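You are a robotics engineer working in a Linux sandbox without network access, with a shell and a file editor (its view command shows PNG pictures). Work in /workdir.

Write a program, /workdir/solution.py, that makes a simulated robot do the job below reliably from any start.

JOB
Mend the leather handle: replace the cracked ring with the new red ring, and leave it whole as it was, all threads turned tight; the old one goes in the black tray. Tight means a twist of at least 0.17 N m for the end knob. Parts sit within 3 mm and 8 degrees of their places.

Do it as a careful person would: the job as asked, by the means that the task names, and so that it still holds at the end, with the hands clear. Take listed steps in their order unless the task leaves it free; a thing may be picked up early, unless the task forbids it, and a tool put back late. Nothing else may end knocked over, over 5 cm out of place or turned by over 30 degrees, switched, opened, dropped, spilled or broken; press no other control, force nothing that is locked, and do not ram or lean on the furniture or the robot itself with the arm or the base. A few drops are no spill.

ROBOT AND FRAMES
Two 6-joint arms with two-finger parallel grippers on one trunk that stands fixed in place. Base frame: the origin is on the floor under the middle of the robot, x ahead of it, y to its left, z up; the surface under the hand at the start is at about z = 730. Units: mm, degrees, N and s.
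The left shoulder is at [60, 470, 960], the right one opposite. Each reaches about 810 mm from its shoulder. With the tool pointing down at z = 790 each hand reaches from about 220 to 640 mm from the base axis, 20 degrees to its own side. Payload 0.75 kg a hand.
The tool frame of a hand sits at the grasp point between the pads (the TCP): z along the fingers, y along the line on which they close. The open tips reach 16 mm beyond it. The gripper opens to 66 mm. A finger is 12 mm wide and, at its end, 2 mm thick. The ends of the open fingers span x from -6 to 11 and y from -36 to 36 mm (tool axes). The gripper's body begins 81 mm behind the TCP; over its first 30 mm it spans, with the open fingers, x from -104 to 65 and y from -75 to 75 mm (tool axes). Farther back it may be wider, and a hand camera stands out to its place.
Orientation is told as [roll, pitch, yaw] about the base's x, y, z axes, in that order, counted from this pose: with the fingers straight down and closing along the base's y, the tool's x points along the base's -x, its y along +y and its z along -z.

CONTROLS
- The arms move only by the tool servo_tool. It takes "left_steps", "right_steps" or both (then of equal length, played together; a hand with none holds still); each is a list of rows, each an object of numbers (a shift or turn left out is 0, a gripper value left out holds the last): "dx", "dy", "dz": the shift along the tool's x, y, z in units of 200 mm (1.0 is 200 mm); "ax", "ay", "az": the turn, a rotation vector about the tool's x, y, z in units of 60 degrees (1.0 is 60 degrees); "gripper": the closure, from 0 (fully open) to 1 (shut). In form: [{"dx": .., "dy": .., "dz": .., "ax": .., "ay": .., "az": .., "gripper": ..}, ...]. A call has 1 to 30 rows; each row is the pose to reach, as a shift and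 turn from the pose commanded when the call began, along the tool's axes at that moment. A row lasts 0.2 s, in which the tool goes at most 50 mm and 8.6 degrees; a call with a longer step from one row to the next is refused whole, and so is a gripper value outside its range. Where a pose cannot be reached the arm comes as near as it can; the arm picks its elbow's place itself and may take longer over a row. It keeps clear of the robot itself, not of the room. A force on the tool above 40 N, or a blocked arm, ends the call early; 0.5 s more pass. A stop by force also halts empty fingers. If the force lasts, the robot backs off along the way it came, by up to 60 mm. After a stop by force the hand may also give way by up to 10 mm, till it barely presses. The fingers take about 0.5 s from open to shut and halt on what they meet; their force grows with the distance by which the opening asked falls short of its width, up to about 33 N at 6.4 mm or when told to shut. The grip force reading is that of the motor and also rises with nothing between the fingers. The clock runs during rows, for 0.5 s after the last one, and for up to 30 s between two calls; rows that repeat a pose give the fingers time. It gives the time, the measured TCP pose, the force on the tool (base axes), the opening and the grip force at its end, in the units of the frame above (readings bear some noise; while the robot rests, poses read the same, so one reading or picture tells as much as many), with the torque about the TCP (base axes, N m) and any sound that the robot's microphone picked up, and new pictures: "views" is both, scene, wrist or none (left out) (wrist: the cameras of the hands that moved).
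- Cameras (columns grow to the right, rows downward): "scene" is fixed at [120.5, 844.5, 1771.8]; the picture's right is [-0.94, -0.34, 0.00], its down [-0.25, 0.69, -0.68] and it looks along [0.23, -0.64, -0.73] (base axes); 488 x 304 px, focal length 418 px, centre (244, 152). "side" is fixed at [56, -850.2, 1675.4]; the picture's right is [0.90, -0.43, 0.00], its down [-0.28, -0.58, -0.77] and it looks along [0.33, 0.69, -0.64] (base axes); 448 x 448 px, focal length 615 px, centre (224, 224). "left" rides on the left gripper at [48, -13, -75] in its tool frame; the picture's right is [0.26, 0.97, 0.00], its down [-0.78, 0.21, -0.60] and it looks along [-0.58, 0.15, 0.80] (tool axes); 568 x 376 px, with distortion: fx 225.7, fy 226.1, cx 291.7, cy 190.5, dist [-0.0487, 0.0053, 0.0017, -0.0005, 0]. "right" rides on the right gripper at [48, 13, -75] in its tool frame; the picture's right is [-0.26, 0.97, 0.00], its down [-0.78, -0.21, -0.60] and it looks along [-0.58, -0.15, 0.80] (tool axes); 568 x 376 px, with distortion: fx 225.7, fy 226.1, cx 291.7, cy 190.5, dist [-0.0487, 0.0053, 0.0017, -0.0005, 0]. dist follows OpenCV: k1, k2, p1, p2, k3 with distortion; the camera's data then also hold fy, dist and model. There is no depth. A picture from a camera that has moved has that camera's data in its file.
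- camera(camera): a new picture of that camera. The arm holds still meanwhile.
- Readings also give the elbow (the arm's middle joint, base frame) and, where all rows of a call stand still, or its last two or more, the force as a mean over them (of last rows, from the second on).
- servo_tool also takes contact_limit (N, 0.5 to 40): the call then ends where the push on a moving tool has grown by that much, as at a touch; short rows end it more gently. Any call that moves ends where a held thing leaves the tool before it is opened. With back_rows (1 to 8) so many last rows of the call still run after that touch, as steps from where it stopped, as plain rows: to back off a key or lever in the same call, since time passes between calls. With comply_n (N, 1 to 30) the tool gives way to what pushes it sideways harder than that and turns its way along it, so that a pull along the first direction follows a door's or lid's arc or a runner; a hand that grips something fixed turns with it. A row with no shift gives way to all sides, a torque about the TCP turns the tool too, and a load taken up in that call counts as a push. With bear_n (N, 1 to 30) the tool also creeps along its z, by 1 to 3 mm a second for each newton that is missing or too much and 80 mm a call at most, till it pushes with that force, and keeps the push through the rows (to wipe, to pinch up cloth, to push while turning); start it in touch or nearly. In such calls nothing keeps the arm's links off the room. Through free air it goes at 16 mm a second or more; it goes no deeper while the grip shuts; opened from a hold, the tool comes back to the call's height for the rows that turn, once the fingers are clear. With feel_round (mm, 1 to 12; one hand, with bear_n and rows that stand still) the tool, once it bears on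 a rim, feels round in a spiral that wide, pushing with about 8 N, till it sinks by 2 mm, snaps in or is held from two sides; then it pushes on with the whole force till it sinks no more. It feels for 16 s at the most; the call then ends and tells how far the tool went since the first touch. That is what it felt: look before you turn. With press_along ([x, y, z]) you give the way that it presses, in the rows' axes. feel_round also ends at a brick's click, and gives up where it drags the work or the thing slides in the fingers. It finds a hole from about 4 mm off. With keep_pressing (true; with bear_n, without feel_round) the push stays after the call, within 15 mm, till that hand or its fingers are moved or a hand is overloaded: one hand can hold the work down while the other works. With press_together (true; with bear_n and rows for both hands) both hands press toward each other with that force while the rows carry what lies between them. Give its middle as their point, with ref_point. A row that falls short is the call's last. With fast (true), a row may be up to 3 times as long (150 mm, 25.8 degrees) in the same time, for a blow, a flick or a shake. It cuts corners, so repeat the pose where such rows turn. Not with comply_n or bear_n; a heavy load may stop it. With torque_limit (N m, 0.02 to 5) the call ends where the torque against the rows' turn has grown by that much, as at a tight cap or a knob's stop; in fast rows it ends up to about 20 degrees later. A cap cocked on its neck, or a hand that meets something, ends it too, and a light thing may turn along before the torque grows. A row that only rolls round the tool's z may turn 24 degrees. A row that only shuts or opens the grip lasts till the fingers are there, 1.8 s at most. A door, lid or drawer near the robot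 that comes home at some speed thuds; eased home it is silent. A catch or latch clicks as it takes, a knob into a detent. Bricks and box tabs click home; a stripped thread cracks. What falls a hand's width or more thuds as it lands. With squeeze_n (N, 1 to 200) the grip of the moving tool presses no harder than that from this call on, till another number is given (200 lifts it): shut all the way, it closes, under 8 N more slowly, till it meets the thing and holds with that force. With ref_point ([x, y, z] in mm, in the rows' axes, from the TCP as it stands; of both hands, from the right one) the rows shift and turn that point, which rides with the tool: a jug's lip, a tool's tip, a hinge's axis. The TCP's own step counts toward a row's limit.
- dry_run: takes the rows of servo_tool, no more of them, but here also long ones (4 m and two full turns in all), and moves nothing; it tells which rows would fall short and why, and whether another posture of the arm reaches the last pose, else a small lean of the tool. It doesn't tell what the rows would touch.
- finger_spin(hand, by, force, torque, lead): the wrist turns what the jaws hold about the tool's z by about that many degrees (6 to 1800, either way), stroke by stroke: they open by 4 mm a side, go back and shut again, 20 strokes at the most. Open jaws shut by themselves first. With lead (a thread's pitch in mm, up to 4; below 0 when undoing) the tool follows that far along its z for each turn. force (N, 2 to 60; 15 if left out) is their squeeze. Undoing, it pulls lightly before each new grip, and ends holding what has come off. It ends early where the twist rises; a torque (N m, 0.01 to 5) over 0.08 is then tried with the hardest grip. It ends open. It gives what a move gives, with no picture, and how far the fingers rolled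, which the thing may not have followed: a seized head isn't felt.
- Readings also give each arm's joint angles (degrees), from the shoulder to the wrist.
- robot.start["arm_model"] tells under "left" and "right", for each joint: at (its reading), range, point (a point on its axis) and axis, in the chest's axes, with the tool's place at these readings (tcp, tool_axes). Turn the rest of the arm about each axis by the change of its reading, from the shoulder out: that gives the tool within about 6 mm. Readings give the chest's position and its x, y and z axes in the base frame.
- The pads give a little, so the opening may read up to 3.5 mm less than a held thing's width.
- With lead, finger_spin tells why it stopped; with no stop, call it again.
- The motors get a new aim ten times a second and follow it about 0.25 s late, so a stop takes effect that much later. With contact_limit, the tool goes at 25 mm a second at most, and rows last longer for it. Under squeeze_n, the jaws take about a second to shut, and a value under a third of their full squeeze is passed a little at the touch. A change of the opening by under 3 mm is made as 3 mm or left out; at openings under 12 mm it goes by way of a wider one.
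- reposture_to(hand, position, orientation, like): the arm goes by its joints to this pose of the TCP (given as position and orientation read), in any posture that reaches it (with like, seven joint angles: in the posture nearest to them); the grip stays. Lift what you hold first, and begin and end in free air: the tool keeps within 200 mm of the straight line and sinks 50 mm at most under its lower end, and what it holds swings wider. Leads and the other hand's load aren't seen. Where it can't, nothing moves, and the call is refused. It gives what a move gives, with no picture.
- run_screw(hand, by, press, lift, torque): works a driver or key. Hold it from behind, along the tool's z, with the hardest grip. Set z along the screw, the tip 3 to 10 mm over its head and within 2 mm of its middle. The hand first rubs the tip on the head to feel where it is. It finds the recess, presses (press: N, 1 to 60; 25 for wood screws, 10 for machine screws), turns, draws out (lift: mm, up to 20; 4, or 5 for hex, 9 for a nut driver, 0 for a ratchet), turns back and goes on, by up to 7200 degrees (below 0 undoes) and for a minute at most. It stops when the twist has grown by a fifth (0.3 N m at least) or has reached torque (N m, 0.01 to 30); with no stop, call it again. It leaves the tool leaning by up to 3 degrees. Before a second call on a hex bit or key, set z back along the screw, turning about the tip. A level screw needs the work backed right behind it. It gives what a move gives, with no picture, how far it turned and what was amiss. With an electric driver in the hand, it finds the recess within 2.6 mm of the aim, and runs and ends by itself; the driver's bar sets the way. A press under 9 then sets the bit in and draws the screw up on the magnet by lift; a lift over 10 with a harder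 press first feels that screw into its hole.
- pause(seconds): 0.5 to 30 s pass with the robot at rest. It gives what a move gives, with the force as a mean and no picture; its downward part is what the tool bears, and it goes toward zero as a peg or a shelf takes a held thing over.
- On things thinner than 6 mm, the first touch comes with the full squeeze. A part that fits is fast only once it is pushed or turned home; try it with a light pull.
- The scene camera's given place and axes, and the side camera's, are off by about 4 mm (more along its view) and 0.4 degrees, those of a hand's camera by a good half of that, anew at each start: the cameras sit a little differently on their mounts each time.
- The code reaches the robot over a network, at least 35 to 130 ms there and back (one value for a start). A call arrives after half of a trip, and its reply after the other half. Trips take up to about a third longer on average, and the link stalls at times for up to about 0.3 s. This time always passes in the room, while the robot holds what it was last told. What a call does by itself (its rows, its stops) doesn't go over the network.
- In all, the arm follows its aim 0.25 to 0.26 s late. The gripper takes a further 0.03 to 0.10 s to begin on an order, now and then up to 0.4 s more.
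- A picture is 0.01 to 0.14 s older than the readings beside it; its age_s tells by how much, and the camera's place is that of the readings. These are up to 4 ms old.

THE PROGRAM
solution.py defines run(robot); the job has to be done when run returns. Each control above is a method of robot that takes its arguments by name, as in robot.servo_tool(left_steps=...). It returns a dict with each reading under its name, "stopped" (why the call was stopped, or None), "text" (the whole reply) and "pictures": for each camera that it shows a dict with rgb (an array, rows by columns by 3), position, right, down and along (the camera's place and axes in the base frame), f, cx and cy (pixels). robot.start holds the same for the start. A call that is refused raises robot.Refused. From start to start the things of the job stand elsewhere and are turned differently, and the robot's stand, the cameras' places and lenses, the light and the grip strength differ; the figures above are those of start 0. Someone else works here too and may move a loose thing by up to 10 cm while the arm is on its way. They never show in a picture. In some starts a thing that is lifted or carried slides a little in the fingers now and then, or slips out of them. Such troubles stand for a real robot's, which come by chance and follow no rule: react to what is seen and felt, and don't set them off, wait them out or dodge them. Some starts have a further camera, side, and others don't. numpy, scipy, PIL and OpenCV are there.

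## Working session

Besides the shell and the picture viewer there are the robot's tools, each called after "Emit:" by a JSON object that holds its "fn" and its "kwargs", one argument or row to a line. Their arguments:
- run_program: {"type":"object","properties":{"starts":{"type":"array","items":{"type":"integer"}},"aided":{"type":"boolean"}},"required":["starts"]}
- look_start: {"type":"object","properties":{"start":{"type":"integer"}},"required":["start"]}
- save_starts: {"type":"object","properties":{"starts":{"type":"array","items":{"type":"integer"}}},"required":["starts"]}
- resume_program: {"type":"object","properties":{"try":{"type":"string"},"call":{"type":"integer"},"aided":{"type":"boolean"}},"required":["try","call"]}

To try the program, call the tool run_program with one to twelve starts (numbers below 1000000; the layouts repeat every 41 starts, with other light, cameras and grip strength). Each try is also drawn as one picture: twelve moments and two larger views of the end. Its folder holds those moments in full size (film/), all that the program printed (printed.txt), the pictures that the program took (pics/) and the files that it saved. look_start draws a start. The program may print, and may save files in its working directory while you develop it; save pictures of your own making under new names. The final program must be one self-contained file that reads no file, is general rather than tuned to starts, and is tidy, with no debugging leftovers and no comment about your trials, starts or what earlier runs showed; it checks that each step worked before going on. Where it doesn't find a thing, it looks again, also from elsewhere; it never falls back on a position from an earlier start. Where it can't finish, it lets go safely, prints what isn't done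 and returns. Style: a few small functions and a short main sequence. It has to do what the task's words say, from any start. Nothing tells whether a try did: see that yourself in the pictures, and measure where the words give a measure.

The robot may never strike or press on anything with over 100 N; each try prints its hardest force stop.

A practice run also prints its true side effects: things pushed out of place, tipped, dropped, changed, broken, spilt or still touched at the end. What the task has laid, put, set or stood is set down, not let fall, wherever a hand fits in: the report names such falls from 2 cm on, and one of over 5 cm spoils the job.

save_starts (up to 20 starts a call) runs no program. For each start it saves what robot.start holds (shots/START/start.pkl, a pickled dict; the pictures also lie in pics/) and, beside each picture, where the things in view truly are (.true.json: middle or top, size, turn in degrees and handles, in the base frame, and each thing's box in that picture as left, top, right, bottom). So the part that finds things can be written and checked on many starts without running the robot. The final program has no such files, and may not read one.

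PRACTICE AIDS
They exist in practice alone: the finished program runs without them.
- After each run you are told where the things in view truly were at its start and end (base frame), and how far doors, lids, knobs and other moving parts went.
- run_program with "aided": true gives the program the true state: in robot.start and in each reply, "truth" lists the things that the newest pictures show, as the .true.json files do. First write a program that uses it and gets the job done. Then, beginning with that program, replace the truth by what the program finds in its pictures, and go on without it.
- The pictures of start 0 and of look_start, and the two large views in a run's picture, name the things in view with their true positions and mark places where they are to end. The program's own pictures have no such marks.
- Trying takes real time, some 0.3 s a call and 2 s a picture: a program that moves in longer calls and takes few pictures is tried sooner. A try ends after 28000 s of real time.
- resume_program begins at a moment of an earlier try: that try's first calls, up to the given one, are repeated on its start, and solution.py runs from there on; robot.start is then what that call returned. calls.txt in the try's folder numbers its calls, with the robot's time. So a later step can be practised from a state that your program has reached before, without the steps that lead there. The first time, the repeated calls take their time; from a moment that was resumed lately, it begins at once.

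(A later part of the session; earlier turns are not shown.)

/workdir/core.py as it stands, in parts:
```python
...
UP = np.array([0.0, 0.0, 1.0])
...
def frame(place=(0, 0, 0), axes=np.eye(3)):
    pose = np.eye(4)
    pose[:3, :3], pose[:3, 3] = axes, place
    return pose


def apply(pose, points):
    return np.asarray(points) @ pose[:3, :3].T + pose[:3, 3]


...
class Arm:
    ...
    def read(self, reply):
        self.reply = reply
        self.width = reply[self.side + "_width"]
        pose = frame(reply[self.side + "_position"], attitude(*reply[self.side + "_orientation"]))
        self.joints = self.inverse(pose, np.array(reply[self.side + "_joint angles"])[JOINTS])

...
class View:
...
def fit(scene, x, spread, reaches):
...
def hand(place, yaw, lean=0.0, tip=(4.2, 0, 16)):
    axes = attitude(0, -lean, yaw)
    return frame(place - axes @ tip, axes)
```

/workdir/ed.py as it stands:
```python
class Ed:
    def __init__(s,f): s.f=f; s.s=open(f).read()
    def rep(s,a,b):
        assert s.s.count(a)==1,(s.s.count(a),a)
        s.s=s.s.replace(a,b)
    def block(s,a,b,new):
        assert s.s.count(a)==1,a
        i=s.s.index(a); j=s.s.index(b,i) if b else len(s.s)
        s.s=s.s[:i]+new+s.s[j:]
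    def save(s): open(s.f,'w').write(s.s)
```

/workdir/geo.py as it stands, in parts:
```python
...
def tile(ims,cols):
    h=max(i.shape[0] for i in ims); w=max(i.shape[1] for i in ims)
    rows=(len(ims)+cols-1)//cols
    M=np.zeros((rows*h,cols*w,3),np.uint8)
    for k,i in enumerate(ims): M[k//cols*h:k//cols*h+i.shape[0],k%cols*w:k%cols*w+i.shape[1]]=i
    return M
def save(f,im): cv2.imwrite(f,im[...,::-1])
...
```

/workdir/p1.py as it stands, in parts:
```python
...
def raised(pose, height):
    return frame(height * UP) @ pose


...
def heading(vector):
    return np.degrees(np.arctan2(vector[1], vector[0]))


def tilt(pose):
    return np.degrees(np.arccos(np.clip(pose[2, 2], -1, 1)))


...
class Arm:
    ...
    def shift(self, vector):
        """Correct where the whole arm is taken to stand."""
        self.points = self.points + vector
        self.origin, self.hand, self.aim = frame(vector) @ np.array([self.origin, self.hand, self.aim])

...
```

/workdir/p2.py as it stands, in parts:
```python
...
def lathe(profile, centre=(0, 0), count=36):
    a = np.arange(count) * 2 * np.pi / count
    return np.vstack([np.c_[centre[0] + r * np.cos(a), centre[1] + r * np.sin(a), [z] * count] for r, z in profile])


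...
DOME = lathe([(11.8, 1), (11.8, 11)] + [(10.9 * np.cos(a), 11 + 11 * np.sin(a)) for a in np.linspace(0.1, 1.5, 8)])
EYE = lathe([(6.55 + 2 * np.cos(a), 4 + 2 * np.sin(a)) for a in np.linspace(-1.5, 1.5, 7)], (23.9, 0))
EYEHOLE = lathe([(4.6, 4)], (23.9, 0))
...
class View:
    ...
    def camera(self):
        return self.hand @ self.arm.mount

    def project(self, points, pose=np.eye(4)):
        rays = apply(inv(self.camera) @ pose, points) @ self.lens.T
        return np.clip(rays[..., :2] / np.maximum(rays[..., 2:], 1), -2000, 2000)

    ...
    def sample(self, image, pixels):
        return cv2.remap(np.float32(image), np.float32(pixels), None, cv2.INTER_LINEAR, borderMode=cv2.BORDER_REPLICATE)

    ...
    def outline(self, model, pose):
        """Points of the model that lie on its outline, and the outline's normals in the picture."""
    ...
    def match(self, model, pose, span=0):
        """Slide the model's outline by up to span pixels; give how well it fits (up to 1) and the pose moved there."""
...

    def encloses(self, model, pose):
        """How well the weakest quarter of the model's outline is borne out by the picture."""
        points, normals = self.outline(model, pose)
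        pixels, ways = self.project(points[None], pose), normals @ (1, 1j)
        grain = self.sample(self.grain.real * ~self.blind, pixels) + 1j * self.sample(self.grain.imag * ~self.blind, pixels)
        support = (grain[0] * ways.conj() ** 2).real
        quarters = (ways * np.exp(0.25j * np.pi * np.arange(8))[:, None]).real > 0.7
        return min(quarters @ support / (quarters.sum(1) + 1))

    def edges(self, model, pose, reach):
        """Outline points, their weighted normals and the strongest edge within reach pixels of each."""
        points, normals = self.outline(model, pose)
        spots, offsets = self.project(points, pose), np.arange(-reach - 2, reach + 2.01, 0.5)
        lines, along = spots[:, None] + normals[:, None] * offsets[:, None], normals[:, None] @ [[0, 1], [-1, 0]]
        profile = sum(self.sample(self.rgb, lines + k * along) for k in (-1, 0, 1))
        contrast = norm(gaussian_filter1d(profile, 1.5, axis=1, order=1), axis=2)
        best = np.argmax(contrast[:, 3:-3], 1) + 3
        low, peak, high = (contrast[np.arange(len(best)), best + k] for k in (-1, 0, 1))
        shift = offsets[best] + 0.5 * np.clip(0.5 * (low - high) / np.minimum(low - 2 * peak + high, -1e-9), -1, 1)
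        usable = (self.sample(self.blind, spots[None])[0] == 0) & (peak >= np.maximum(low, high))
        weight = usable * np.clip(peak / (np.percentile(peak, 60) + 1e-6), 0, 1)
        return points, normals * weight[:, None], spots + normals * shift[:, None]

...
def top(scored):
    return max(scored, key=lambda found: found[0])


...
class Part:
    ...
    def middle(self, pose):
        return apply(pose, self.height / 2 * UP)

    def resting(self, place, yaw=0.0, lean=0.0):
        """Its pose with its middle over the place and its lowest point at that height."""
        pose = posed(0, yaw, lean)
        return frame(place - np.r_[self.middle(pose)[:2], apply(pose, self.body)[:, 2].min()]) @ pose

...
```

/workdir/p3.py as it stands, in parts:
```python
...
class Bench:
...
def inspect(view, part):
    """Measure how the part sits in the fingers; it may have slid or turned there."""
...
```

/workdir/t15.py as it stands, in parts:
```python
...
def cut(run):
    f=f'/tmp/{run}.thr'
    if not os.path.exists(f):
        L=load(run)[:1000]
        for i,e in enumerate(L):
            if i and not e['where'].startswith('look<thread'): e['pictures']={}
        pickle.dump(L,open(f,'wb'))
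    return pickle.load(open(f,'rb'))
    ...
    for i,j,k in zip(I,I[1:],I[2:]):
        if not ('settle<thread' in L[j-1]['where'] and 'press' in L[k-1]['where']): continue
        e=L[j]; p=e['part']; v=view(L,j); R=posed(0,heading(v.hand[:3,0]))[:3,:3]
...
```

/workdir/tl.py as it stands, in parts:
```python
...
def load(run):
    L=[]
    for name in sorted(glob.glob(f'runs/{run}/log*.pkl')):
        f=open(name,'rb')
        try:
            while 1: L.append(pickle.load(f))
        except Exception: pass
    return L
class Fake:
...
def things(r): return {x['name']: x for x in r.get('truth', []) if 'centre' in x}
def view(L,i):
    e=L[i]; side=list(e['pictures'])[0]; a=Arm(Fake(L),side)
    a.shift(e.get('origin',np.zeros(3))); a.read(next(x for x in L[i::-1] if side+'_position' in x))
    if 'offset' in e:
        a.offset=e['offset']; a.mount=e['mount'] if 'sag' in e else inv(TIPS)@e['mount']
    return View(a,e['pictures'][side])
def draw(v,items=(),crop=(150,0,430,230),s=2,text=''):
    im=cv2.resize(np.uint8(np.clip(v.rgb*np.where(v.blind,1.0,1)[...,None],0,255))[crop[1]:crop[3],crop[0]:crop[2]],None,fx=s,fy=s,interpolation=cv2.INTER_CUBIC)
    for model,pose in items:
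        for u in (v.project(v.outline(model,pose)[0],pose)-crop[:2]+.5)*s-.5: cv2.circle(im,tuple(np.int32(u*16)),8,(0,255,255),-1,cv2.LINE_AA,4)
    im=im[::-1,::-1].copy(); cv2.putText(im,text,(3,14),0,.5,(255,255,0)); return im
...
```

```bash
cd /workdir && sed -n '/^\[1[5-9][0-9]\]/p;/^\[2[0-2][0-9]\]/p' runs/019_start14/notes.txt | cut -c1-150 | head -32; python3 tl.py 019_start14 184 192 | cut -c1-200; echo; grep -B5 TROUBLE runs/019_start17/notes.txt | cut -c1-200; grep -E "\] rod|thread|felt" runs/017_start1/notes.txt | cut -c1-70
```

```text
[151] clasp knob 21.8 [-1.2 -1.1 -3. ]
[152] wind 123 1974 -0.03 -0.08 [-3.1, 2.8, 0.1] 
[158] clasp knob 21.8 [-0.1 -1.4 -1. ]
[159] wind 123 2097 -0.06 -0.08 [-2.1, 2.7, -0.7] 
[164] clasp knob 21.2 [-1.8 -1.3 -2.6]
[165] wind 124 2220 -0.04 -0.06 [-2.9, 3.4, -0.5] 
[166] pull 2.1 -2.9
[167] pull 1.6 -2.3
[172] clasp knob 22.0 [-1.6 -1.1 -4. ]
[174] wind 124 2336 0.03 0.05 [2.0, -3.7, 0.5] stopped in row 12 (left hand): the held thing left the tool; the commanded pose is now the measured one
[175] pull 0.5 -1.6
[177] wind 9 2343 -0.03 -0.04 [-8.0, 3.9, -2.2] 
[178] pull -0.7 -2.3
[185] clasp knob 21.4 [-3.   1.3 -2.5]
[187] wind 124 2416 0.0 0.01 [-4.0, 3.4, 2.3] stopped in row 8 (left hand): the held thing left the tool; the commanded pose is now the measured one
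[188] pull 3.1 -4.2
[189] pull 7.4 -2.6
[190] pull 8.6 -2.6
[191] TROUBLE a part slipped out of the fingers
[194] sight vice 0.5 0.77 [-6.7 -8.5  0. ] [0. 0. 9.]
[194] STEP unscrew ['knob'] 361.6
[197] clasp knob 21.6 [-2.2 -1.3 -4.1]
[198] wind 123 2539 -0.04 -0.05 [-4.1, 5.0, -0.4] 
[199] pull 6.6 -0.7
[200] pull 9.6 -0.3
[201] pull 6.4 -1.3
[207] down knob [ 8.  -3.   0.7] -1.7
[210] knob shows 0.91 0.84 [0.24, 0.68] [488.8 238.6 729.4] 1
[210] STEP take_off ['lug'] 391.8
[213] lug yaw 0.69 -2.4 [-0.4 -0.4 -0. ]
[219] clasp lug 21.8 [-0.6  0.7 -2.8]
[225] down lug [ 5.5 -3.6  1.1] -0.9
184 l 349 settle<grip_on_rod<tak [485.9  84.3 919.8] -104 err [ 0.1 -0.2 -0.3] F [-2  2  0] -0.03 w 41.9
185 l 350 grip<clasp<grip_on_rod [484.4  83.9 919.4] -104 F [-1  1 -1] -0.04 w 21.4
186 l 353 move<wind<unscrew<atte [475.6  84.  922.6] -31 err [-11.5  -1.8   2.4] F [-4  3 -1] -0.02 w 13.5 stopped in row 8 (left hand): the held thing left the tool; the comman
187 l 353 relax<move<wind<unscre [473.2  83.2 921.9] -31 err [-13.9  -2.6   1.7] F [-4  3  2] 0.01 w 13.5
188 l 355 move<comes_off<unscrew [467.8  82.7 925. ] -32 err [-5.4 -0.6 -2.9] F [-4  3 -4] 0.0 w 13.1
189 l 356 move<comes_off<unscrew [469.2  81.3 932.4] -32 err [ 1.3 -1.3  1.4] F [ 0  0 -3] -0.01 w 12.8
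190 l 357 move<comes_off<unscrew [469.7  78.1 941. ] -32 err [ 0.5 -3.2  2.6] F [ 0  0 -3] 0.02 w 12.8
191 l 358 move<lift_off<unscrew< [470.9  77.6 954. ] -31 err [ 1.2 -0.5  2. ] F [0 0 0] -0.01 w 12.8
192 l 359 grip<let_go<attempt [471.   77.1 955.2] -31 F [-1  2 -1] -0.03 w 41.8

[362] STEP put_on ['ferrule'] 742.3
[364] ferrule shows 0.75 0.57 [0.08, 0.28] [587.9 407.9 730.1] 0
[366] ferrule shows 0.67 0.6 [0.0, -0.01] [587.9 408.3 730. ] 0
[367] clasp ferrule 25.3 [ 0.2  1.2 -1.5]
[369] inspect ferrule [ 0.2  0.  -1.5] (0.41, array([-0.3, -0.4, -0. ]), array([-0. ,  0. ,  8.5])) (0.56, array([-2.2, -5.5, 11. ]), array([ 2.9, 49.1, -6.6]))
[369] TROUBLE the ferrule has shifted in the fingers
--
[384] ferrule shows 0.52 0.32 [0.05, 0.06] [596.8 427.2 730. ] 0
[388] ferrule shows 0.56 0.44 [0.0, 0.01] [594.3 428.9 730. ] 0
[390] ferrule shows 0.59 0.49 [0.04, 0.02] [594.2 428.7 730. ] 0
[391] clasp ferrule 26.4 [-0.4 -0.3 -2. ]
[393] inspect ferrule [-0.4 -0.1 -2. ] (0.43, array([ 0.3, -0.5, -0. ]), array([-0. ,  0. ,  7.9])) (0.58, array([ 1.6, -8.1,  5.8]), array([ 2.4, 48.9, -5.4]))
[393] TROUBLE the ferrule has shifted in the fingers
[227] rod 0.56 0.82 [-3.4  0.9 -0. ]
[237] thread red ring [-0.4 -1.1 -2.2] 1.7
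[239] felt red ring [  3.1  -1.4 -78. ] -0.2
[252] rod 0.57 0.83 [-1.4  0.7 -0. ]
[260] thread lower cream ring [-0.8  2.3 -0.1] -0.2
[262] felt lower cream ring [  3.5  -2.5 -16.3] 5.2
[278] rod 0.47 0.82 [-0.6 -0.5 -0. ]
[283] thread green ring [-0.8  0.5  0. ] 0.1
[285] felt green ring [-0.8 -1.1 -0.2] 2.6
[290] rod 0.48 0.79 [-0.4  0.5 -0. ]
[298] thread green ring [-1.5  1.   0.1] -0.7
[300] felt green ring [  3.9  -0.8 -70. ] -1.3
[312] rod 0.71 0.83 [-0.2  0.3 -0. ]
[319] thread upper cream ring [-1.   0.5  0.4] -0.9
[321] felt upper cream ring [  3.8  -2.  -16.4] -0.3
[340] rod 0.49 0.83 [ 2.8 -1.7  0. ]
[347] thread brown ring [ 0.2 -0.2  0.4] 1.2
[349] felt brown ring [  2.6  -0.9 -42.7] 3.9
[359] rod 0.67 0.81 [ 1.9 -0.8  0. ]
[366] thread ferrule [-1.6  0.2 -0.4] 0.9
[368] felt ferrule [  1.   -0.8 -29.7] -0.5
[379] rod 0.77 0.75 [ 3.4 -0.4  0. ]
[381] thread lug [ 1.3  0.4 -9.1] 0.4
[401] rod 0.86 0.85 [-0.  -0.7  0. ]
[409] thread knob [-0.6  0.1 -2.4] -0.9
[411] felt knob [ 0.  -0.4 -2. ] -2.2
[414] rod 0.83 0.85 [ 0.  -0.6  0. ]
[421] thread knob [ 0.2 -1.3  3.8] -1.6
[423] felt knob [-0.8  0.1 -2.7] -7.6
[426] rod 0.83 0.85 [0.5 0.1 0. ]
[433] thread knob [-0.8  0.2 -2.8] 0.6
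[435] felt knob [-0.7 -0.3 -3.4] -2.8
```

```bash
cd /workdir && cat > e.py <<'E'
from tl import *
import tl; tl.note=lambda *a:None
L=load('019_start19'); ims=[]; b=Bench(Fake(L)); p=b.cracked
for i in (243,246,249,270,293,320):
    v=view(L,i); e=L[i]; T=things(e)['cracked ring']; g=frame(np.array(T['centre'])-7*UP)
    sc,pose=v.match(p.model,g,45); fr=v.fit(p.model,pose,frame(p.middle(pose)),np.array([6,6,6,.3,.3,10]))
    o=[(dz,round(v.match(p.model,raised(v.match(p.model,raised(g,dz),45)[1],0),6)[0],2)) for dz in (0,4,8,12,16,20)]
    print(i,T['centre'],v.hand[:3,3],round(tilt(v.hand)),round(sc,2),pose[:3,3],fr[:3,3],round(v.match(p.model,fr)[0],2),o)
    ims.append(draw(v,[(p.model,pose)],(170,20,410,220),2,str(i)))
print(L[243]['offset'],L[243]['origin'])
save('v/a.png',tile(ims,3))
E
rm -f v/a.png; python3 e.py; grep -E "sight right|offsets" runs/019_start19/notes.txt | cut -c1-200
```

```text
243 [406.0, 83.0, 737.0] [408.5  95.3 768.2] 35 0.57 [398.2  88.3 730. ] [395.6  84.1 734.1] 0.82 [(0, 0.66), (4, 0.82), (8, 0.76), (12, 0.61), (16, 0.48), (20, 0.42)]
246 [406.0, 83.0, 737.0] [394.1  82.7 742.5] 30 0.59 [398.7  89.2 730. ] [393.5  85.1 733.7] 0.84 [(0, 0.66), (4, 0.86), (8, 0.73), (12, 0.55), (16, 0.43), (20, 0.32)]
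249 [406.0, 83.0, 737.0] [389.7  81.  741.5] 30 0.62 [398.9  89.5 730. ] [393.4  85.  734. ] 0.82 [(0, 0.67), (4, 0.84), (8, 0.77), (12, 0.61), (16, 0.48), (20, 0.31)]
270 [409.0, 87.0, 737.0] [410.9 100.  766.6] 35 0.59 [400.4  91.6 730. ] [398.1  87.5 733.9] 0.8 [(0, 0.68), (4, 0.8), (8, 0.75), (12, 0.63), (16, 0.48), (20, 0.4)]
293 [409.0, 87.0, 737.0] [412.7 101.9 770.4] 35 0.57 [400.6  91.5 730. ] [398.6  87.6 734.2] 0.78 [(0, 0.68), (4, 0.77), (8, 0.77), (12, 0.69), (16, 0.51), (20, 0.4)]
320 [407.0, 85.0, 737.0] [409.4  98.3 767.2] 35 0.57 [398.9  90.  730. ] [396.3  85.6 734.3] 0.78 [(0, 0.69), (4, 0.78), (8, 0.74), (12, 0.63), (16, 0.5), (20, 0.41)]
[-0.   0.  -0.1 -1.8 -1.7  1.6] [-18.3   3.2   0. ]
[24] offsets [ 0.   0.7 -0.7 -3.4  1.2  2. ] 6 [[-0.4, 0.3, 1.2], [-0.3, -1.9, 1.6], [0.0, 0.1, 0.6], [1.2, 1.2, 0.3], [-1.2, 0.5, 0.9], [-0.9, 0.3, -0.5]]
[36] sight right 0.67 [  4.8  -2.7 -10.8] [-0.7  2.8  3.2]
[38] sight right 0.66 [ 2.1  3.2 -1.2] [-0.4  1.4  3.4]
[40] sight right 0.68 [-1.7  1.   1.7] [-0.4 -1.7  1.9]
[40] offsets [-0.   0.  -0.1 -1.8 -1.7  1.6] 3 [[2.4, 0.2, -1.1], [1.4, 1.0, -1.3], [-1.7, -0.1, 1.0]]
```

View /workdir/v/a.png

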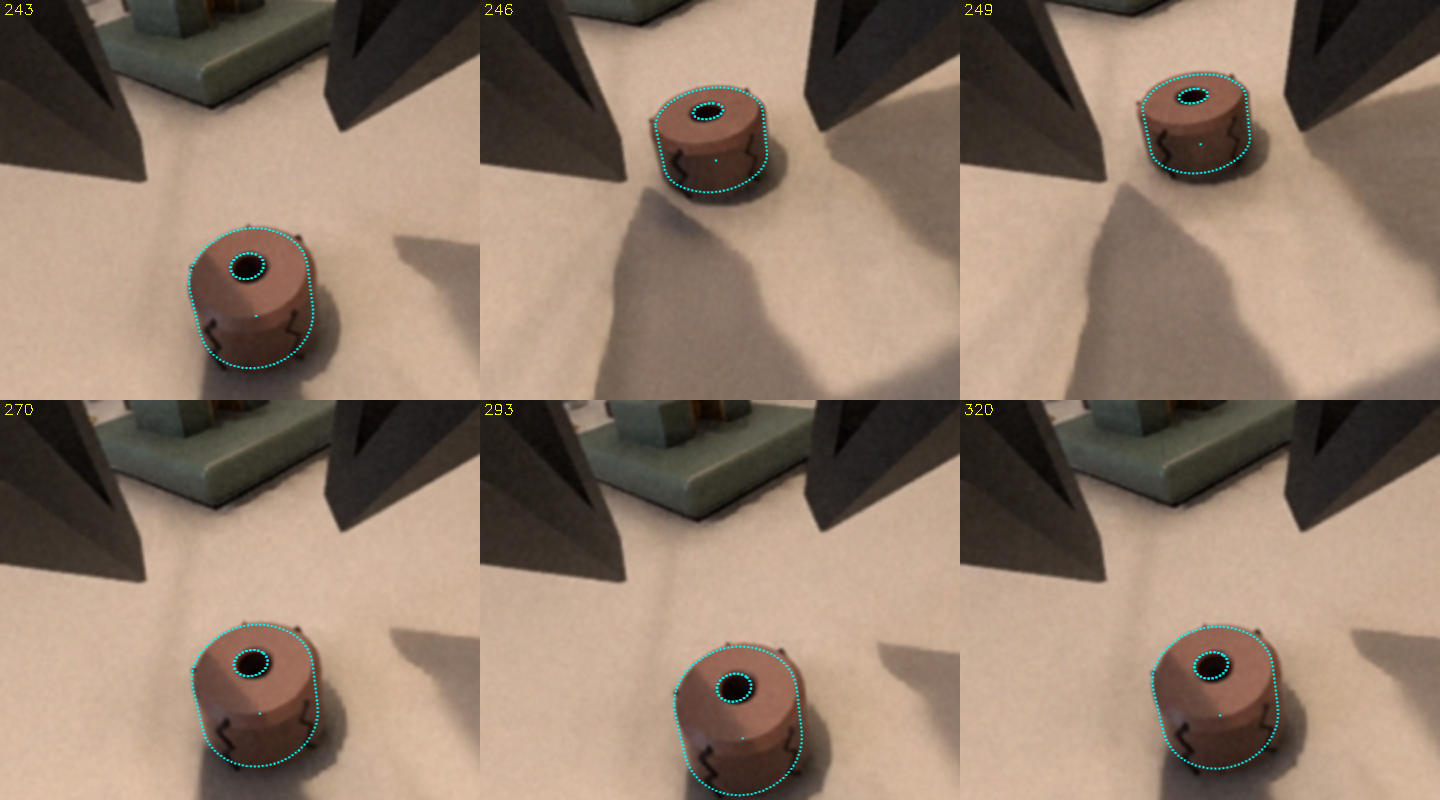

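```bash
cd /workdir && python3 tl.py 019_start14 163 184 | cut -c1-170; cat > e.py <<'E'
from tl import *
import tl; tl.note=lambda *a:None
L=load('019_start17'); ims=[]; b=Bench(Fake(L)); p=b.stack[1]
for i in (369,393):
    v=view(L,i); p.held=L[i]['part']['held']; a=v.hand@p.held; inspect(v,p); print(things(L[i]).get('ferrule'))
    ims+=[draw(v,m,(210,20,370,170),2.5,str(i)) for m in ([],[(p.model,a)],[(p.model,v.hand@p.held)])]
save('v/a.png',tile(ims,3))
E
rm -f v/a.png; python3 e.py
```

```text
163 l 313 settle<grip_on_rod<tak [487.   84.4 919.4] -104 err [ 1.1 -0.  -0.6] F [0 0 1] -0.03 w 41.8
164 l 314 grip<clasp<grip_on_rod [487.2  84.4 918.9] -104 F [2 0 0] 0.01 w 21.2
165 l 317 move<wind<unscrew<atte [486.3  83.3 920.4] 19 err [-0.8 -2.5  0.2] F [-3  3  0] -0.06 w 21.2
166 l 318 move<comes_off<unscrew [485.8  83.5 922.4] 18 err [-0.4  0.2 -3.9] F [ 0  2 -3] 0.02 w 21.2
167 l 319 move<comes_off<unscrew [485.8  83.8 924. ] 18 err [-0.   0.3 -4.4] F [ 1 -2 -2] 0.03 w 21.2
168 l 320 move<comes_off<unscrew [486.6  83.2 920.4] 18 err [ 0.3 -0.1  0.1] F [0 2 2] -0.02 w 21.2
169 l 321 grip<take_knob<wind<un [486.   81.9 919.1] 18 F [ 1 -1 -1] 0.11 w 42.3
170 l 324 move<take_knob<wind<un [485.1  82.6 924.2] -104 err [-0.8 -1.9 -0. ] F [-5  3 -2] 0.03 w 42.3
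171 l 326 settle<grip_on_rod<tak [486.1  85.3 920.4] -104 err [0.2 0.8 0.2] F [1 0 1] -0.03 w 42.3
172 l 326 grip<clasp<grip_on_rod [487.1  85.1 920.3] -104 F [0 0 1] -0.01 w 22.0
173 l 330 move<wind<unscrew<atte [469.1  75.5 918.7] 12 err [-18.  -10.3  -1.5] F [-5  3 -2] 0.08 w 12.6 stopped in row 12 (left hand): the held thing left the tool; the 
174 l 331 relax<move<wind<unscre [467.6  73.7 913. ] 11 err [-19.5 -12.1  -7.2] F [ 2 -4  0] 0.05 w 11.9
175 l 332 move<comes_off<unscrew [466.5  73.6 913.4] 11 err [-1.  -0.1 -5.5] F [ 0 -1 -2] 0.03 w 11.9
176 l 333 move<comes_off<unscrew [467.6  71.1 912.8] 11 err [ 0.  -2.6 -0.1] F [-1  1  0] -0.03 w 11.9
177 l 334 move<wind<unscrew<atte [472.  75. 912.] 18 err [-15.1 -10.9  -8.2] F [-8  4 -2] -0.04 w 12.2
178 l 335 move<comes_off<unscrew [469.3  73.9 911.2] 17 err [-2.7 -1.  -6.7] F [ 1 -2 -2] 0.03 w 12.2
179 l 336 move<comes_off<unscrew [469.   73.6 909. ] 17 err [-3.  -1.3 -3. ] F [ 0 -1  1] 0.03 w 12.1
180 l 337 grip<take_knob<wind<un [468.8  74.3 904. ] 17 F [ 3 -5  1] 0.06 w 41.9
181 l 344 settle<travel<grip_on_ [485.4  88.  945. ] -104 err [-0.5  3.5 -7. ] F [-4  3 -1] -0.02 w 41.9
182 l 346 settle<travel<grip_on_ [486.3  84.3 953.2] -104 err [ 0.4 -0.2  1.2] F [-1  0  1] -0.04 w 41.9
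183 l 347 settle<grip_on_rod<tak [484.8  83.5 919.5] -104 err [-1.  -1.  -0.7] F [-2  2 -1] -0.02 w 41.9
184 l 349 settle<grip_on_rod<tak [485.9  84.3 919.8] -104 err [ 0.1 -0.2 -0.3] F [-2  2  0] -0.03 w 41.9
{'name': 'ferrule', 'centre': [548.0, 163.0, 934.0], 'size': [28.0, 26.0, 10.0], 'yaw': -179.0, 'tilt': 0, 'foot_top_z': [929.0, 939.0]}
{'name': 'ferrule', 'centre': [548.0, 163.0, 935.0], 'size': [28.0, 26.0, 10.0], 'yaw': 96.0, 'tilt': 1, 'foot_top_z': [930.0, 941.0]}
```

View /workdir/v/a.png

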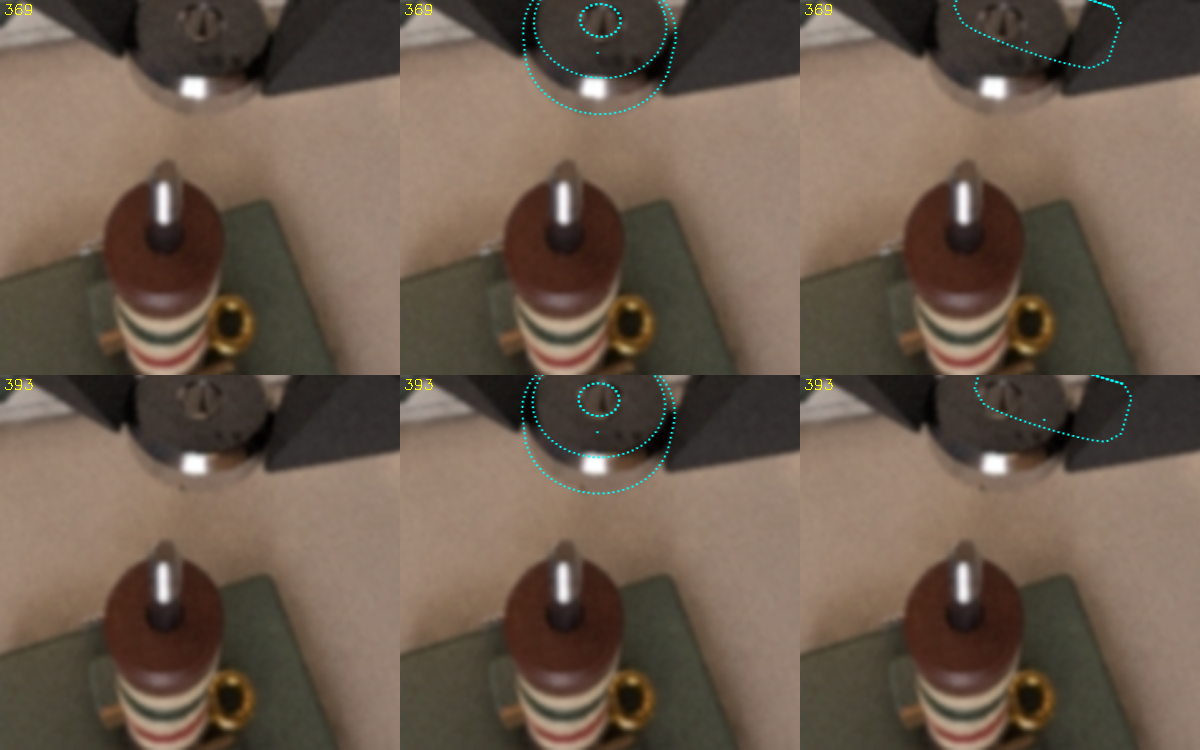

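```bash
cd /workdir && grep -E "knob shows|clasp knob|down knob|STEP|TROUBLE" runs/019_start14/notes.txt | awk -F'[][]' '$2>575 && $2<1130' | cut -c1-120; cat > e.py <<'E'
from t15 import *
for run in ('019_start14','019_start12','019_start33','019_start32','019_start11'):
    L=cut(run); o=[]
    for j,e in enumerate(L):
        if e['where'].startswith('look<thread') and 'settle<thread' in L[j-1]['where'] and 'travel' not in L[j-1]['where']:
            up=[x for x in e['truth'] if 'centre' in x and x['centre'][2]>912]; v=view(L,j)
            if up: o.append(f"{j} {e['part']['name'][:4]} {up[-1]['tilt']}/{tilt(v.hand@e['part']['held']):.0f}/{tilt(v.hand):.0f}")
    print(run,' | '.join(o))
E
python3 e.py;  python3 t15.py 019_start14 2>&1 | tr -s ' ' | sed 's/\[ /[/g' | head -24
```

```text
[578] STEP screw_on ['knob'] 1084.7
[580] knob shows 0.91 0.84 [0.22, 0.73] [488.9 238.4 729.4] 1
[583] knob shows 0.9 0.81 [0.16, 0.71] [488.7 238.4 729.4] 1
[584] clasp knob 21.4 [-2.1  0.4 -4.1]
[586] TROUBLE a part slipped out of the fingers
[589] STEP screw_on ['knob'] 1102.5
[595] clasp knob 11.9 [-4.4 -0.5 -2.4]
[607] knob shows 0.69 0.37 [0.2, 0.7] [479.7 287.4 733. ] 0
[610] knob shows 0.59 0.26 [0.23, 0.72] [478.3 289.1 733. ] 0
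[612] knob shows 0.49 -0.01 [0.22, 0.73] [478.1 289.  733. ] 0
[613] clasp knob 22.0 [ 1.7  1.1 -3.9]
[619] down knob [ 0.5 -3.1  2.7] 3.1
[622] knob shows 0.71 0.42 [0.25, 0.91] [479.7 237.6 729.1] 0
[624] knob shows 0.84 0.64 [0.28, 0.76] [479.  237.3 729.1] 0
[628] knob shows 0.81 0.57 [0.2, 0.63] [479.  237.3 729.1] 0
[629] clasp knob 22.0 [-3.9  1.  -3.8]
[855] TROUBLE the knob does not go onto the rod
[861] down knob [ 3.  -1.9 -0.9] 3.6
[864] knob shows 0.89 0.81 [0.27, 0.75] [481.3 239.8 730.3] 6
[867] STEP screw_on ['knob'] 1496.7
[870] knob shows 0.89 0.82 [0.28, 0.72] [481.5 239.9 730.3] 6
[872] knob shows 0.88 0.8 [0.2, 0.65] [480.7 240.1 730.3] 6
[873] clasp knob 22.0 [-3.2  1.1 -3.9]
[1084] TROUBLE the knob does not go onto the rod
[1091] down knob [ 5.9 -4.2  0.7] -1.2
[1094] knob shows 0.88 0.81 [0.29, 0.72] [485.1 237.  729.5] 2
[1097] STEP screw_on ['knob'] 1795.2
[1099] knob shows 0.86 0.74 [0.26, 0.76] [485.1 237.1 729.5] 2
[1102] knob shows 0.86 0.73 [0.19, 0.62] [485.  237.5 729.5] 2
[1103] clasp knob 22.0 [-1.1  1.  -2.3]
019_start14 360 red  1/1/20 | 373 red  1/0/20 | 393 lowe 1/0/19 | 417 gree 1/1/19 | 446 uppe 1/1/19 | 461 uppe 1/1/19 | 488 brow 0/1/20 | 514 ferr 0/1/20 | 527 ferr 3/2/20 | 556 lug 1/0/19 | 569 lug 1/0/19 | 637 knob 90/2/20 | 652 knob 90/3/20 | 668 knob 90/2/20 | 684 knob 90/2/20 | 698 knob 90/3/20 | 713 knob 90/3/20 | 730 knob 90/3/20 | 747 knob 90/5/20 | 762 knob 91/5/19 | 778 knob 91/5/19 | 793 knob 90/5/20 | 809 knob 91/5/19 | 824 knob 91/5/19 | 839 knob 90/5/20 | 849 knob 91/5/19 | 879 knob 90/3/20 | 895 knob 89/2/21 | 912 knob 90/2/20 | 923 knob 89/2/21 | 938 knob 90/3/20 | 949 knob 90/2/20 | 964 knob 90/2/20 | 980 knob 90/2/20 | 995 knob 89/2/21
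019_start12 322 red  1/1/25 | 334 red  0/0/24 | 345 red  0/1/25 | 357 red  1/0/24 | 376 lowe 1/0/24 | 391 lowe 1/0/24 | 412 gree 1/1/24 | 431 uppe 0/1/25 | 445 uppe 0/0/25 | 466 brow 1/1/24 | 488 ferr 0/1/24 | 509 lug 0/1/25 | 530 knob 1/3/24
019_start33 275 red  1/2/7 | 303 lowe 1/0/7 | 360 gree 0/0/8 | 372 gree 0/0/8 | 395 uppe 0/1/8 | 410 uppe 1/2/8 | 423 uppe 0/2/8 | 435 uppe 1/2/8 | 448 uppe 0/2/8 | 463 uppe 1/2/8 | 475 uppe 1/2/8 | 489 uppe 1/2/8 | 503 uppe 1/2/8 | 517 uppe 1/2/8 | 544 brow 1/0/7 | 565 ferr 1/1/8 | 590 lug 0/0/8 | 615 knob 2/1/7 | 630 knob 7/1/1 | 641 knob 6/1/2
019_start32 287 red  0/1/8 | 308 lowe 1/1/7 | 334 gree 0/0/8 | 368 uppe 1/0/8 | 394 brow 0/0/8 | 428 ferr 0/1/8 | 453 lug 1/0/7 | 468 lug 2/0/7 | 495 knob 1/1/6 | 510 knob 1/0/7 | 522 knob 1/0/7 | 538 knob 2/0/6
019_start11 308 red  1/2/20 | 330 lowe 1/1/19 | 341 lowe 2/1/19 | 363 gree 1/3/19 | 386 uppe 0/1/20 | 410 brow 0/4/20 | 431 ferr 0/1/20 | 457 lug 0/1/20 | 472 lug 1/2/20 | 498 knob 1/1/19
== 019_start14
360 red r vice [0.9 -11. ] seen [-0.2 -0.7] pre [0.1 1.3 3.4] T [1.1 2.4 3. ] post [6. 1.5 0.4] T [6.8 2.2 1. ] 2
373 red r vice [0.9 -11. ] seen [-0.4 -0.7] pre [-1.8 -0.4 4.7] T [-1. 0.4 5. ] post [-1.5 -0.6 -7.6] T [-0.4 -0.3 -7. ] 1
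393 lower vice [0.6 -11.8] seen [0.2 0.2] pre [-0.6 0.1 4.3] T [-0.5 0. 5. ] post [-1. -0. -7.6] T [-0.5 0. -7. ] 1
417 green vice [0.5 -11.9] seen [-0.2 0. ] pre [-0.6 -0.3 3.8] T [-0.4 -0.3 4. ] post [0.2 -0.8 -7. ] T [1. -0.4 -7. ] 2
446 upper vice [0.4 -12.5] seen [0.6 0.6] pre [-0.1 0.7 4.4] T [1.3 0.4 4. ] post [4.3 0.3 2.3] T [5.5 0.2 2. ] 2
461 upper vice [0.4 -12.5] seen [1.2 0.2] pre [-3. -0.3 1.6] T [-1.6 -0.9 1. ] post [-1.3 -0.3 -10. ] T [-0.2 -1. -11. ] 1
488 brown vice [0.2 -12.6] seen [0.7 0.4] pre [-0.3 0.3 3.4] T [0.3 -0.4 3. ] post [0.1 0. -7.7] T [0.3 -0.4 -8. ] 1
514 ferru vice [0.2 -12.9] seen [0.7 0.8] pre [-0.1 -1.3 6.1] T [-1.2 -3.1 6. ] post [1.8 -1.3 0.6] T [0.9 -2.5 1. ] 2
527 ferru vice [0.1 -12.9] seen [0.6 0.9] pre [-1.6 -0. 3.9] T [-2.6 -1.6 4. ] post [0.3 0.9 -7. ] T [-1.1 -0.3 -7. ] 2
556 lug vice [8.8 -8.7] seen [-1.4 1.3] pre [-0. -1.4 4.9] T [12. -3.9 4. ] post [0.7 -1.4 0.8] T [13.1 -3. 0. ] 2
569 lug vice [8.8 -8.7] seen [-2.4 -2.3] pre [-2.1 0.1 3.8] T [10.2 -2.5 3. ] post [-1.8 0.4 -8.2] T [10.3 -1.6 -9. ] 1
637 knob vice [1.4 -11.7] seen [0.1 -0.3] pre [0.2 -0. 3.4] T [-1.2 -0.2 4. ] post [0.7 0.3 -1.1] T [-0.5 -0.9 0. ] 2
652 knob vice [1.4 -11.7] seen [1.4 0.1] pre [-2. -0.7 3.5] T [-3.4 -0.8 4. ] post [-0.6 -1.9 -0.8] T [-2. -2.3 0. ] 2
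668 knob vice [1.4 -11.7] seen [1.7 0.3] pre [2. 0.8 4.3] T [0.9 0.5 5. ] post [4.1 0.3 -0.3] T [3. -0.3 1. ] 2
684 knob vice [1.4 -11.7] seen [-0. 0.1] pre [-0.3 -1.3 4.3] T [-1.3 -1.6 5. ] post [0.6 -1.8 -1. ] T [-0.6 -2.3 0. ] 2
698 knob vice [1.4 -11.7] seen [1.3 0.3] pre [0.9 1.8 4.1] T [0.2 1.2 5. ] post [3.3 1.7 -1.1] T [1.7 1.2 0. ] 2
713 knob vice [1.4 -11.7] seen [0.5 -0. ] pre [0.7 -0.9 3. ] T [-0.5 -0.9 4. ] post [2.1 0.2 -1.1] T [0.9 -0.9 0. ] 2
730 knob vice [1.4 -11.7] seen [1.3 0.2] pre [-0.5 1.2 4.5] T [-1.9 0.6 5. ] post [0.6 0.9 0.3] T [-0.5 0.5 1. ] 2
747 knob vice [1.4 -11.7] seen [-0.1 0.1] pre [-2.6 0.3 4.2] T [-4. -0.1 5. ] post [0.7 -0.5 0.7] T [-0.5 -0.9 2. ] 2
762 knob vice [1.4 -11.7] seen [1.5 0. ] pre [-2.3 -3.3 4.1] T [-3.4 -3.6 5. ] post [0.5 -3.1 -0.8] T [-0.6 -3.7 0. ] 2
778 knob vice [1.4 -11.7] seen [0.4 -0.2] pre [-0.1 -3.5 4.7] T [-1.4 -4.4 6. ] post [1.1 -2.8 -0.5] T [-0.6 -3.7 0. ] 2
793 knob vice [1.4 -11.7] seen [1.3 0.3] pre [3.7 -1.6 3.4] T [2.2 -2.4 4. ] post [4.5 -2.5 -0.7] T [2.9 -3.1 0. ] 2
809 knob vice [1.4 -11.7] seen [0.2 0. ] pre [4.3 1.1 5.5] T [3. -0.3 6. ] post [3.6 0.9 -1. ] T [2.3 0.4 0. ] 2
```

```bash
cd /workdir && cat > t16.py <<'E'
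# collect close-up pictures of loose parts with their truth into keep/
from tl import *
os.makedirs('keep',exist_ok=True)
for d in sorted(glob.glob(f'runs/{sys.argv[1]}*')):
    run=d[5:]; L=load(run); K=[]
    for i,e in enumerate(L):
        if e['where'].startswith(('look<sight_part','look<thread','look<let_go')) and i<1500:
            if e['where'].startswith('look<thread') and ('travel' not in L[i-1]['where'] or i>900): continue
            r=next(x for x in L[i::-1] if 'left_position' in x); e=dict(e,i=i,r={k:v for k,v in r.items() if k not in('args','pictures')})
            for s in e['pictures'].values(): s['rgb']=cv2.imencode('.jpg',s['rgb'],[1,97,cv2.IMWRITE_JPEG_SAMPLING_FACTOR,cv2.IMWRITE_JPEG_SAMPLING_FACTOR_444])[1]
            K.append(e)
    s=dict(L[0]); s['pictures']={k:{a:b for a,b in v.items() if a!='rgb'} for k,v in s['pictures'].items()}
    pickle.dump((s,K),open(f'keep/{run}.pkl','wb')); print(run,len(K))
E
python3 t16.py 019; du -sh keep; cat > kp.py <<'E'
from tl import *
import tl; tl.note=lambda *a:None
def kept(run): return pickle.load(open(f'keep/{run}.pkl','rb'))
def kview(s,e):
    side=list(e['pictures'])[0]; a=Arm(Fake([s]),side); a.shift(e['origin']); a.read(e['r']); a.offset=e['offset']; a.mount=e['mount']
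    return View(a,dict(e['pictures'][side],rgb=cv2.imdecode(e['pictures'][side]['rgb'],1)))
def nearest(e,v):
    key=e['part']['name'].replace('upper ','').replace('lower ','')
    T=[x for x in e['truth'] if 'centre' in x and key in x['name']]
    return min(T,key=lambda x:norm(x['centre']-v.hand[:3,3])) if T else None
E
cat > e.py <<'E'
from kp import *
s,K=kept('019_start14'); ims=[]
for e in K:
    if e['i'] in (580,607,610,612,622,628,632,864,872,1094,1102,1330):
        v=kview(s,e); t=nearest(e,v); print(e['i'],t); ims.append(draw(v,[],(215,30,365,200),2,f"{e['i']} {t['tilt']}"))
save('v/a.png',tile(ims,6))
E
rm -f v/a.png; python3 e.py
```

```text
019_start11 40
019_start12 41
019_start14 73
019_start15 38
019_start17 47
019_start19 35
019_start32 42
019_start33 51
34M	keep
580 {'name': 'end knob', 'centre': [486.0, 231.0, 741.0], 'size': [23.0, 22.0, 22.0], 'yaw': 75.0, 'tilt': 0, 'foot_top_z': [730.0, 752.0]}
607 {'name': 'end knob', 'centre': [475.0, 279.0, 741.0], 'size': [23.0, 22.0, 22.0], 'yaw': 13.0, 'tilt': 90, 'foot_top_z': [727.0, 755.0]}
610 {'name': 'end knob', 'centre': [475.0, 279.0, 741.0], 'size': [23.0, 22.0, 22.0], 'yaw': 13.0, 'tilt': 90, 'foot_top_z': [727.0, 755.0]}
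612 {'name': 'end knob', 'centre': [475.0, 279.0, 741.0], 'size': [23.0, 22.0, 22.0], 'yaw': 13.0, 'tilt': 90, 'foot_top_z': [727.0, 755.0]}
622 {'name': 'end knob', 'centre': [476.0, 229.0, 741.0], 'size': [23.0, 22.0, 22.0], 'yaw': 61.0, 'tilt': 90, 'foot_top_z': [727.0, 755.0]}
628 {'name': 'end knob', 'centre': [476.0, 229.0, 741.0], 'size': [23.0, 22.0, 22.0], 'yaw': 61.0, 'tilt': 90, 'foot_top_z': [727.0, 755.0]}
632 {'name': 'end knob', 'centre': [489.0, 53.0, 941.0], 'size': [23.0, 22.0, 22.0], 'yaw': 46.0, 'tilt': 90, 'foot_top_z': [926.0, 955.0]}
864 {'name': 'end knob', 'centre': [479.0, 231.0, 741.0], 'size': [23.0, 22.0, 22.0], 'yaw': 62.0, 'tilt': 90, 'foot_top_z': [727.0, 755.0]}
872 {'name': 'end knob', 'centre': [479.0, 231.0, 741.0], 'size': [23.0, 22.0, 22.0], 'yaw': 62.0, 'tilt': 90, 'foot_top_z': [727.0, 755.0]}
1094 {'name': 'end knob', 'centre': [483.0, 229.0, 741.0], 'size': [23.0, 22.0, 22.0], 'yaw': 62.0, 'tilt': 90, 'foot_top_z': [727.0, 755.0]}
1102 {'name': 'end knob', 'centre': [483.0, 229.0, 741.0], 'size': [23.0, 22.0, 22.0], 'yaw': 62.0, 'tilt': 90, 'foot_top_z': [727.0, 755.0]}
```

View /workdir/v/a.png

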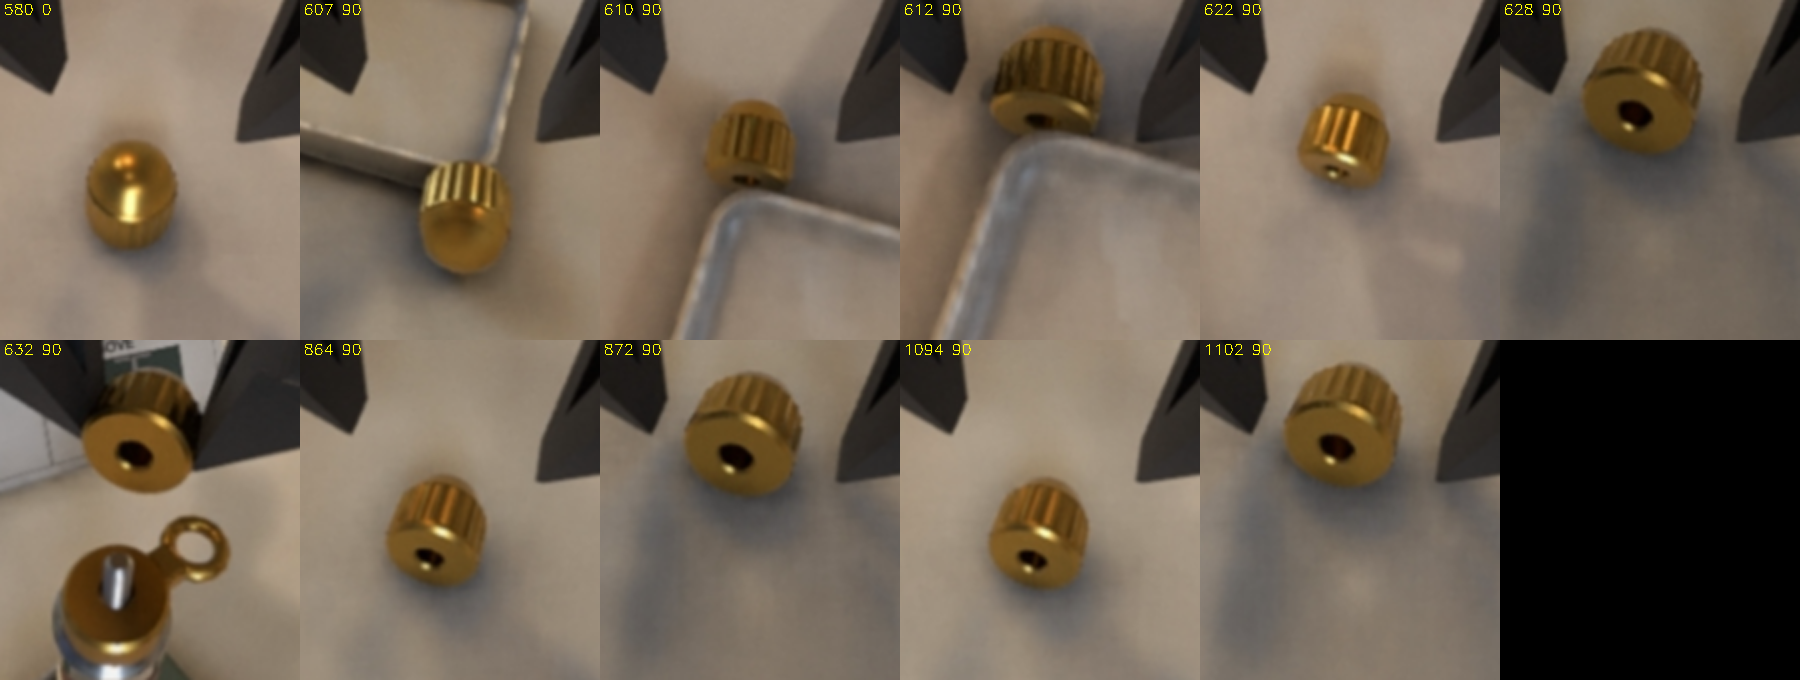

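```bash
cd /workdir && python3 - <<'E'
from ed import Ed
e=Ed('p2.py')
e.block('    def encloses(self','    def edges(self','''    def support(self, pixels, ways):
        """How plainly the picture has edges across those ways (complex numbers) at the pixels, from -1 to 1."""
        grain = self.sample(np.dstack([self.grain.real, self.grain.imag]) * ~self.blind[..., None], pixels[None])[0] @ (1, 1j)
        return (grain * np.exp(-2j * np.angle(ways))).real

    def encloses(self, model, pose):
        """How well the weakest quarter of the model's outline is borne out by the picture."""
        points, normals = self.outline(model, pose)
        ways = normals @ (1, 1j)
        quarters = (ways * np.exp(0.25j * np.pi * np.arange(8))[:, None]).real > 0.7
        return min(quarters @ self.support(self.project(points, pose), ways) / (quarters.sum(1) + 1))

    def ribbed(self, pose):
        """How plainly the picture shows ribs where a knob at that pose has them."""
        rays, pixels = apply(inv(pose), self.camera[:3, 3]) - RIBS, self.project(RIBS, pose)
        facing = np.maximum((rays * RIBS)[:, :2].sum(1) / norm(rays, axis=1) / 11.5, 0) ** 2
        return 4 * np.mean(facing * self.support(pixels, (self.project(RIBS + UP, pose) - pixels) @ (1j, -1)))

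''')
e.rep('EYE = lathe(','RIBS = lathe([(11.5, z) for z in range(2, 10)], count=90)\nEYE = lathe(')
e.save()
E
cat > e.py <<'E'
from kp import *
for f in sorted(glob.glob('keep/*.pkl')):
    s,K=kept(f[5:-4]); b=Bench(Fake([s])); p=b.knob
    for e in K:
        if e.get('part',{}).get('name')=='knob' and 'sight_part' in e['where']:
            v=kview(s,e); t=nearest(e,v)
            c=v.camera; g=np.r_[t['centre'][:2],730]+np.array([3,7,0])
            out=[]
            for poses in ([p.resting(g)],[p.resting(g,y,90) for y in range(0,360,12)]):
                F=[v.match(p.model,q,30) for q in poses]; F=[(sc+0.5*v.ribbed(q),(sc,v.ribbed(q),q)) for sc,q in F]; _,(sc,r,q)=top(F)
                out.append(f'{sc:.2f} rib {r:.2f}'+(f' yaw {heading(q[:3,2]):.0f}' if len(poses)>1 else ''))
            print(f[9:-4],e['i'],t['tilt'],t['yaw'],' | '.join(out))
E
python3 e.py
```

```text
start11 159 0 -89.0 0.89 rib -0.02 | 0.86 rib -0.02 yaw 168
start11 487 0 -89.0 0.87 rib -0.00 | 0.82 rib -0.00 yaw 168
start11 489 0 -89.0 0.87 rib -0.03 | 0.83 rib -0.05 yaw 180
start12 183 0 -129.0 0.57 rib -0.06 | 0.58 rib 0.09 yaw 156
start12 522 0 -129.0 0.51 rib -0.03 | 0.57 rib 0.09 yaw 144
start12 524 0 -129.0 0.24 rib -0.00 | 0.50 rib 0.01 yaw 132
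start14 210 0 75.0 0.91 rib -0.02 | 0.86 rib -0.00 yaw 156
start14 580 0 75.0 0.91 rib -0.03 | 0.87 rib -0.00 yaw 156
start14 583 0 75.0 0.90 rib -0.03 | 0.85 rib -0.08 yaw 168
start14 607 90 13.0 0.75 rib -0.01 | 0.78 rib 0.36 yaw -72
start14 610 90 13.0 0.63 rib -0.04 | 0.74 rib 0.46 yaw -84
start14 612 90 13.0 0.49 rib -0.07 | 0.71 rib 0.33 yaw -72
start14 622 90 61.0 0.74 rib -0.03 | 0.83 rib 0.46 yaw -24
start14 624 90 61.0 0.84 rib -0.06 | 0.87 rib 0.31 yaw -24
start14 628 90 61.0 0.81 rib -0.06 | 0.85 rib 0.16 yaw -24
start14 864 90 62.0 0.86 rib -0.06 | 0.87 rib 0.28 yaw -24
start14 870 90 62.0 0.86 rib -0.05 | 0.89 rib 0.27 yaw -24
start14 872 90 62.0 0.81 rib -0.06 | 0.87 rib 0.16 yaw -24
start14 1094 90 62.0 0.88 rib -0.07 | 0.89 rib 0.27 yaw -24
start14 1099 90 62.0 0.87 rib -0.05 | 0.88 rib 0.24 yaw -24
start14 1102 90 62.0 0.83 rib -0.08 | 0.89 rib 0.17 yaw -24
start14 1326 90 62.0 0.87 rib -0.07 | 0.88 rib 0.28 yaw -24
start14 1332 90 62.0 0.87 rib -0.06 | 0.88 rib 0.28 yaw -24
start14 1335 90 62.0 0.80 rib -0.08 | 0.87 rib 0.17 yaw -24
start15 133 0 8.0 0.75 rib -0.01 | 0.68 rib 0.13 yaw -12
start15 444 0 8.0 0.79 rib -0.01 | 0.78 rib 0.01 yaw 156
start15 446 0 8.0 0.76 rib -0.02 | 0.68 rib 0.01 yaw -0
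start17 126 0 21.0 0.78 rib -0.02 | 0.71 rib 0.22 yaw -0
start17 463 0 21.0 0.75 rib -0.01 | 0.68 rib 0.20 yaw -0
start17 465 0 21.0 0.64 rib -0.04 | 0.61 rib 0.09 yaw 36
start19 147 0 30.0 0.86 rib -0.01 | 0.76 rib 0.15 yaw 12
start32 136 0 21.0 0.71 rib -0.01 | 0.67 rib -0.01 yaw 168
start32 480 0 21.0 0.68 rib -0.00 | 0.62 rib 0.07 yaw 156
start32 483 0 21.0 0.33 rib -0.01 | 0.41 rib -0.04 yaw 156
start33 128 0 27.0 0.82 rib -0.01 | 0.71 rib 0.10 yaw 12
start33 603 0 27.0 0.80 rib -0.01 | 0.67 rib 0.14 yaw 24
start33 605 0 27.0 0.79 rib -0.00 | 0.67 rib 0.04 yaw 24
```

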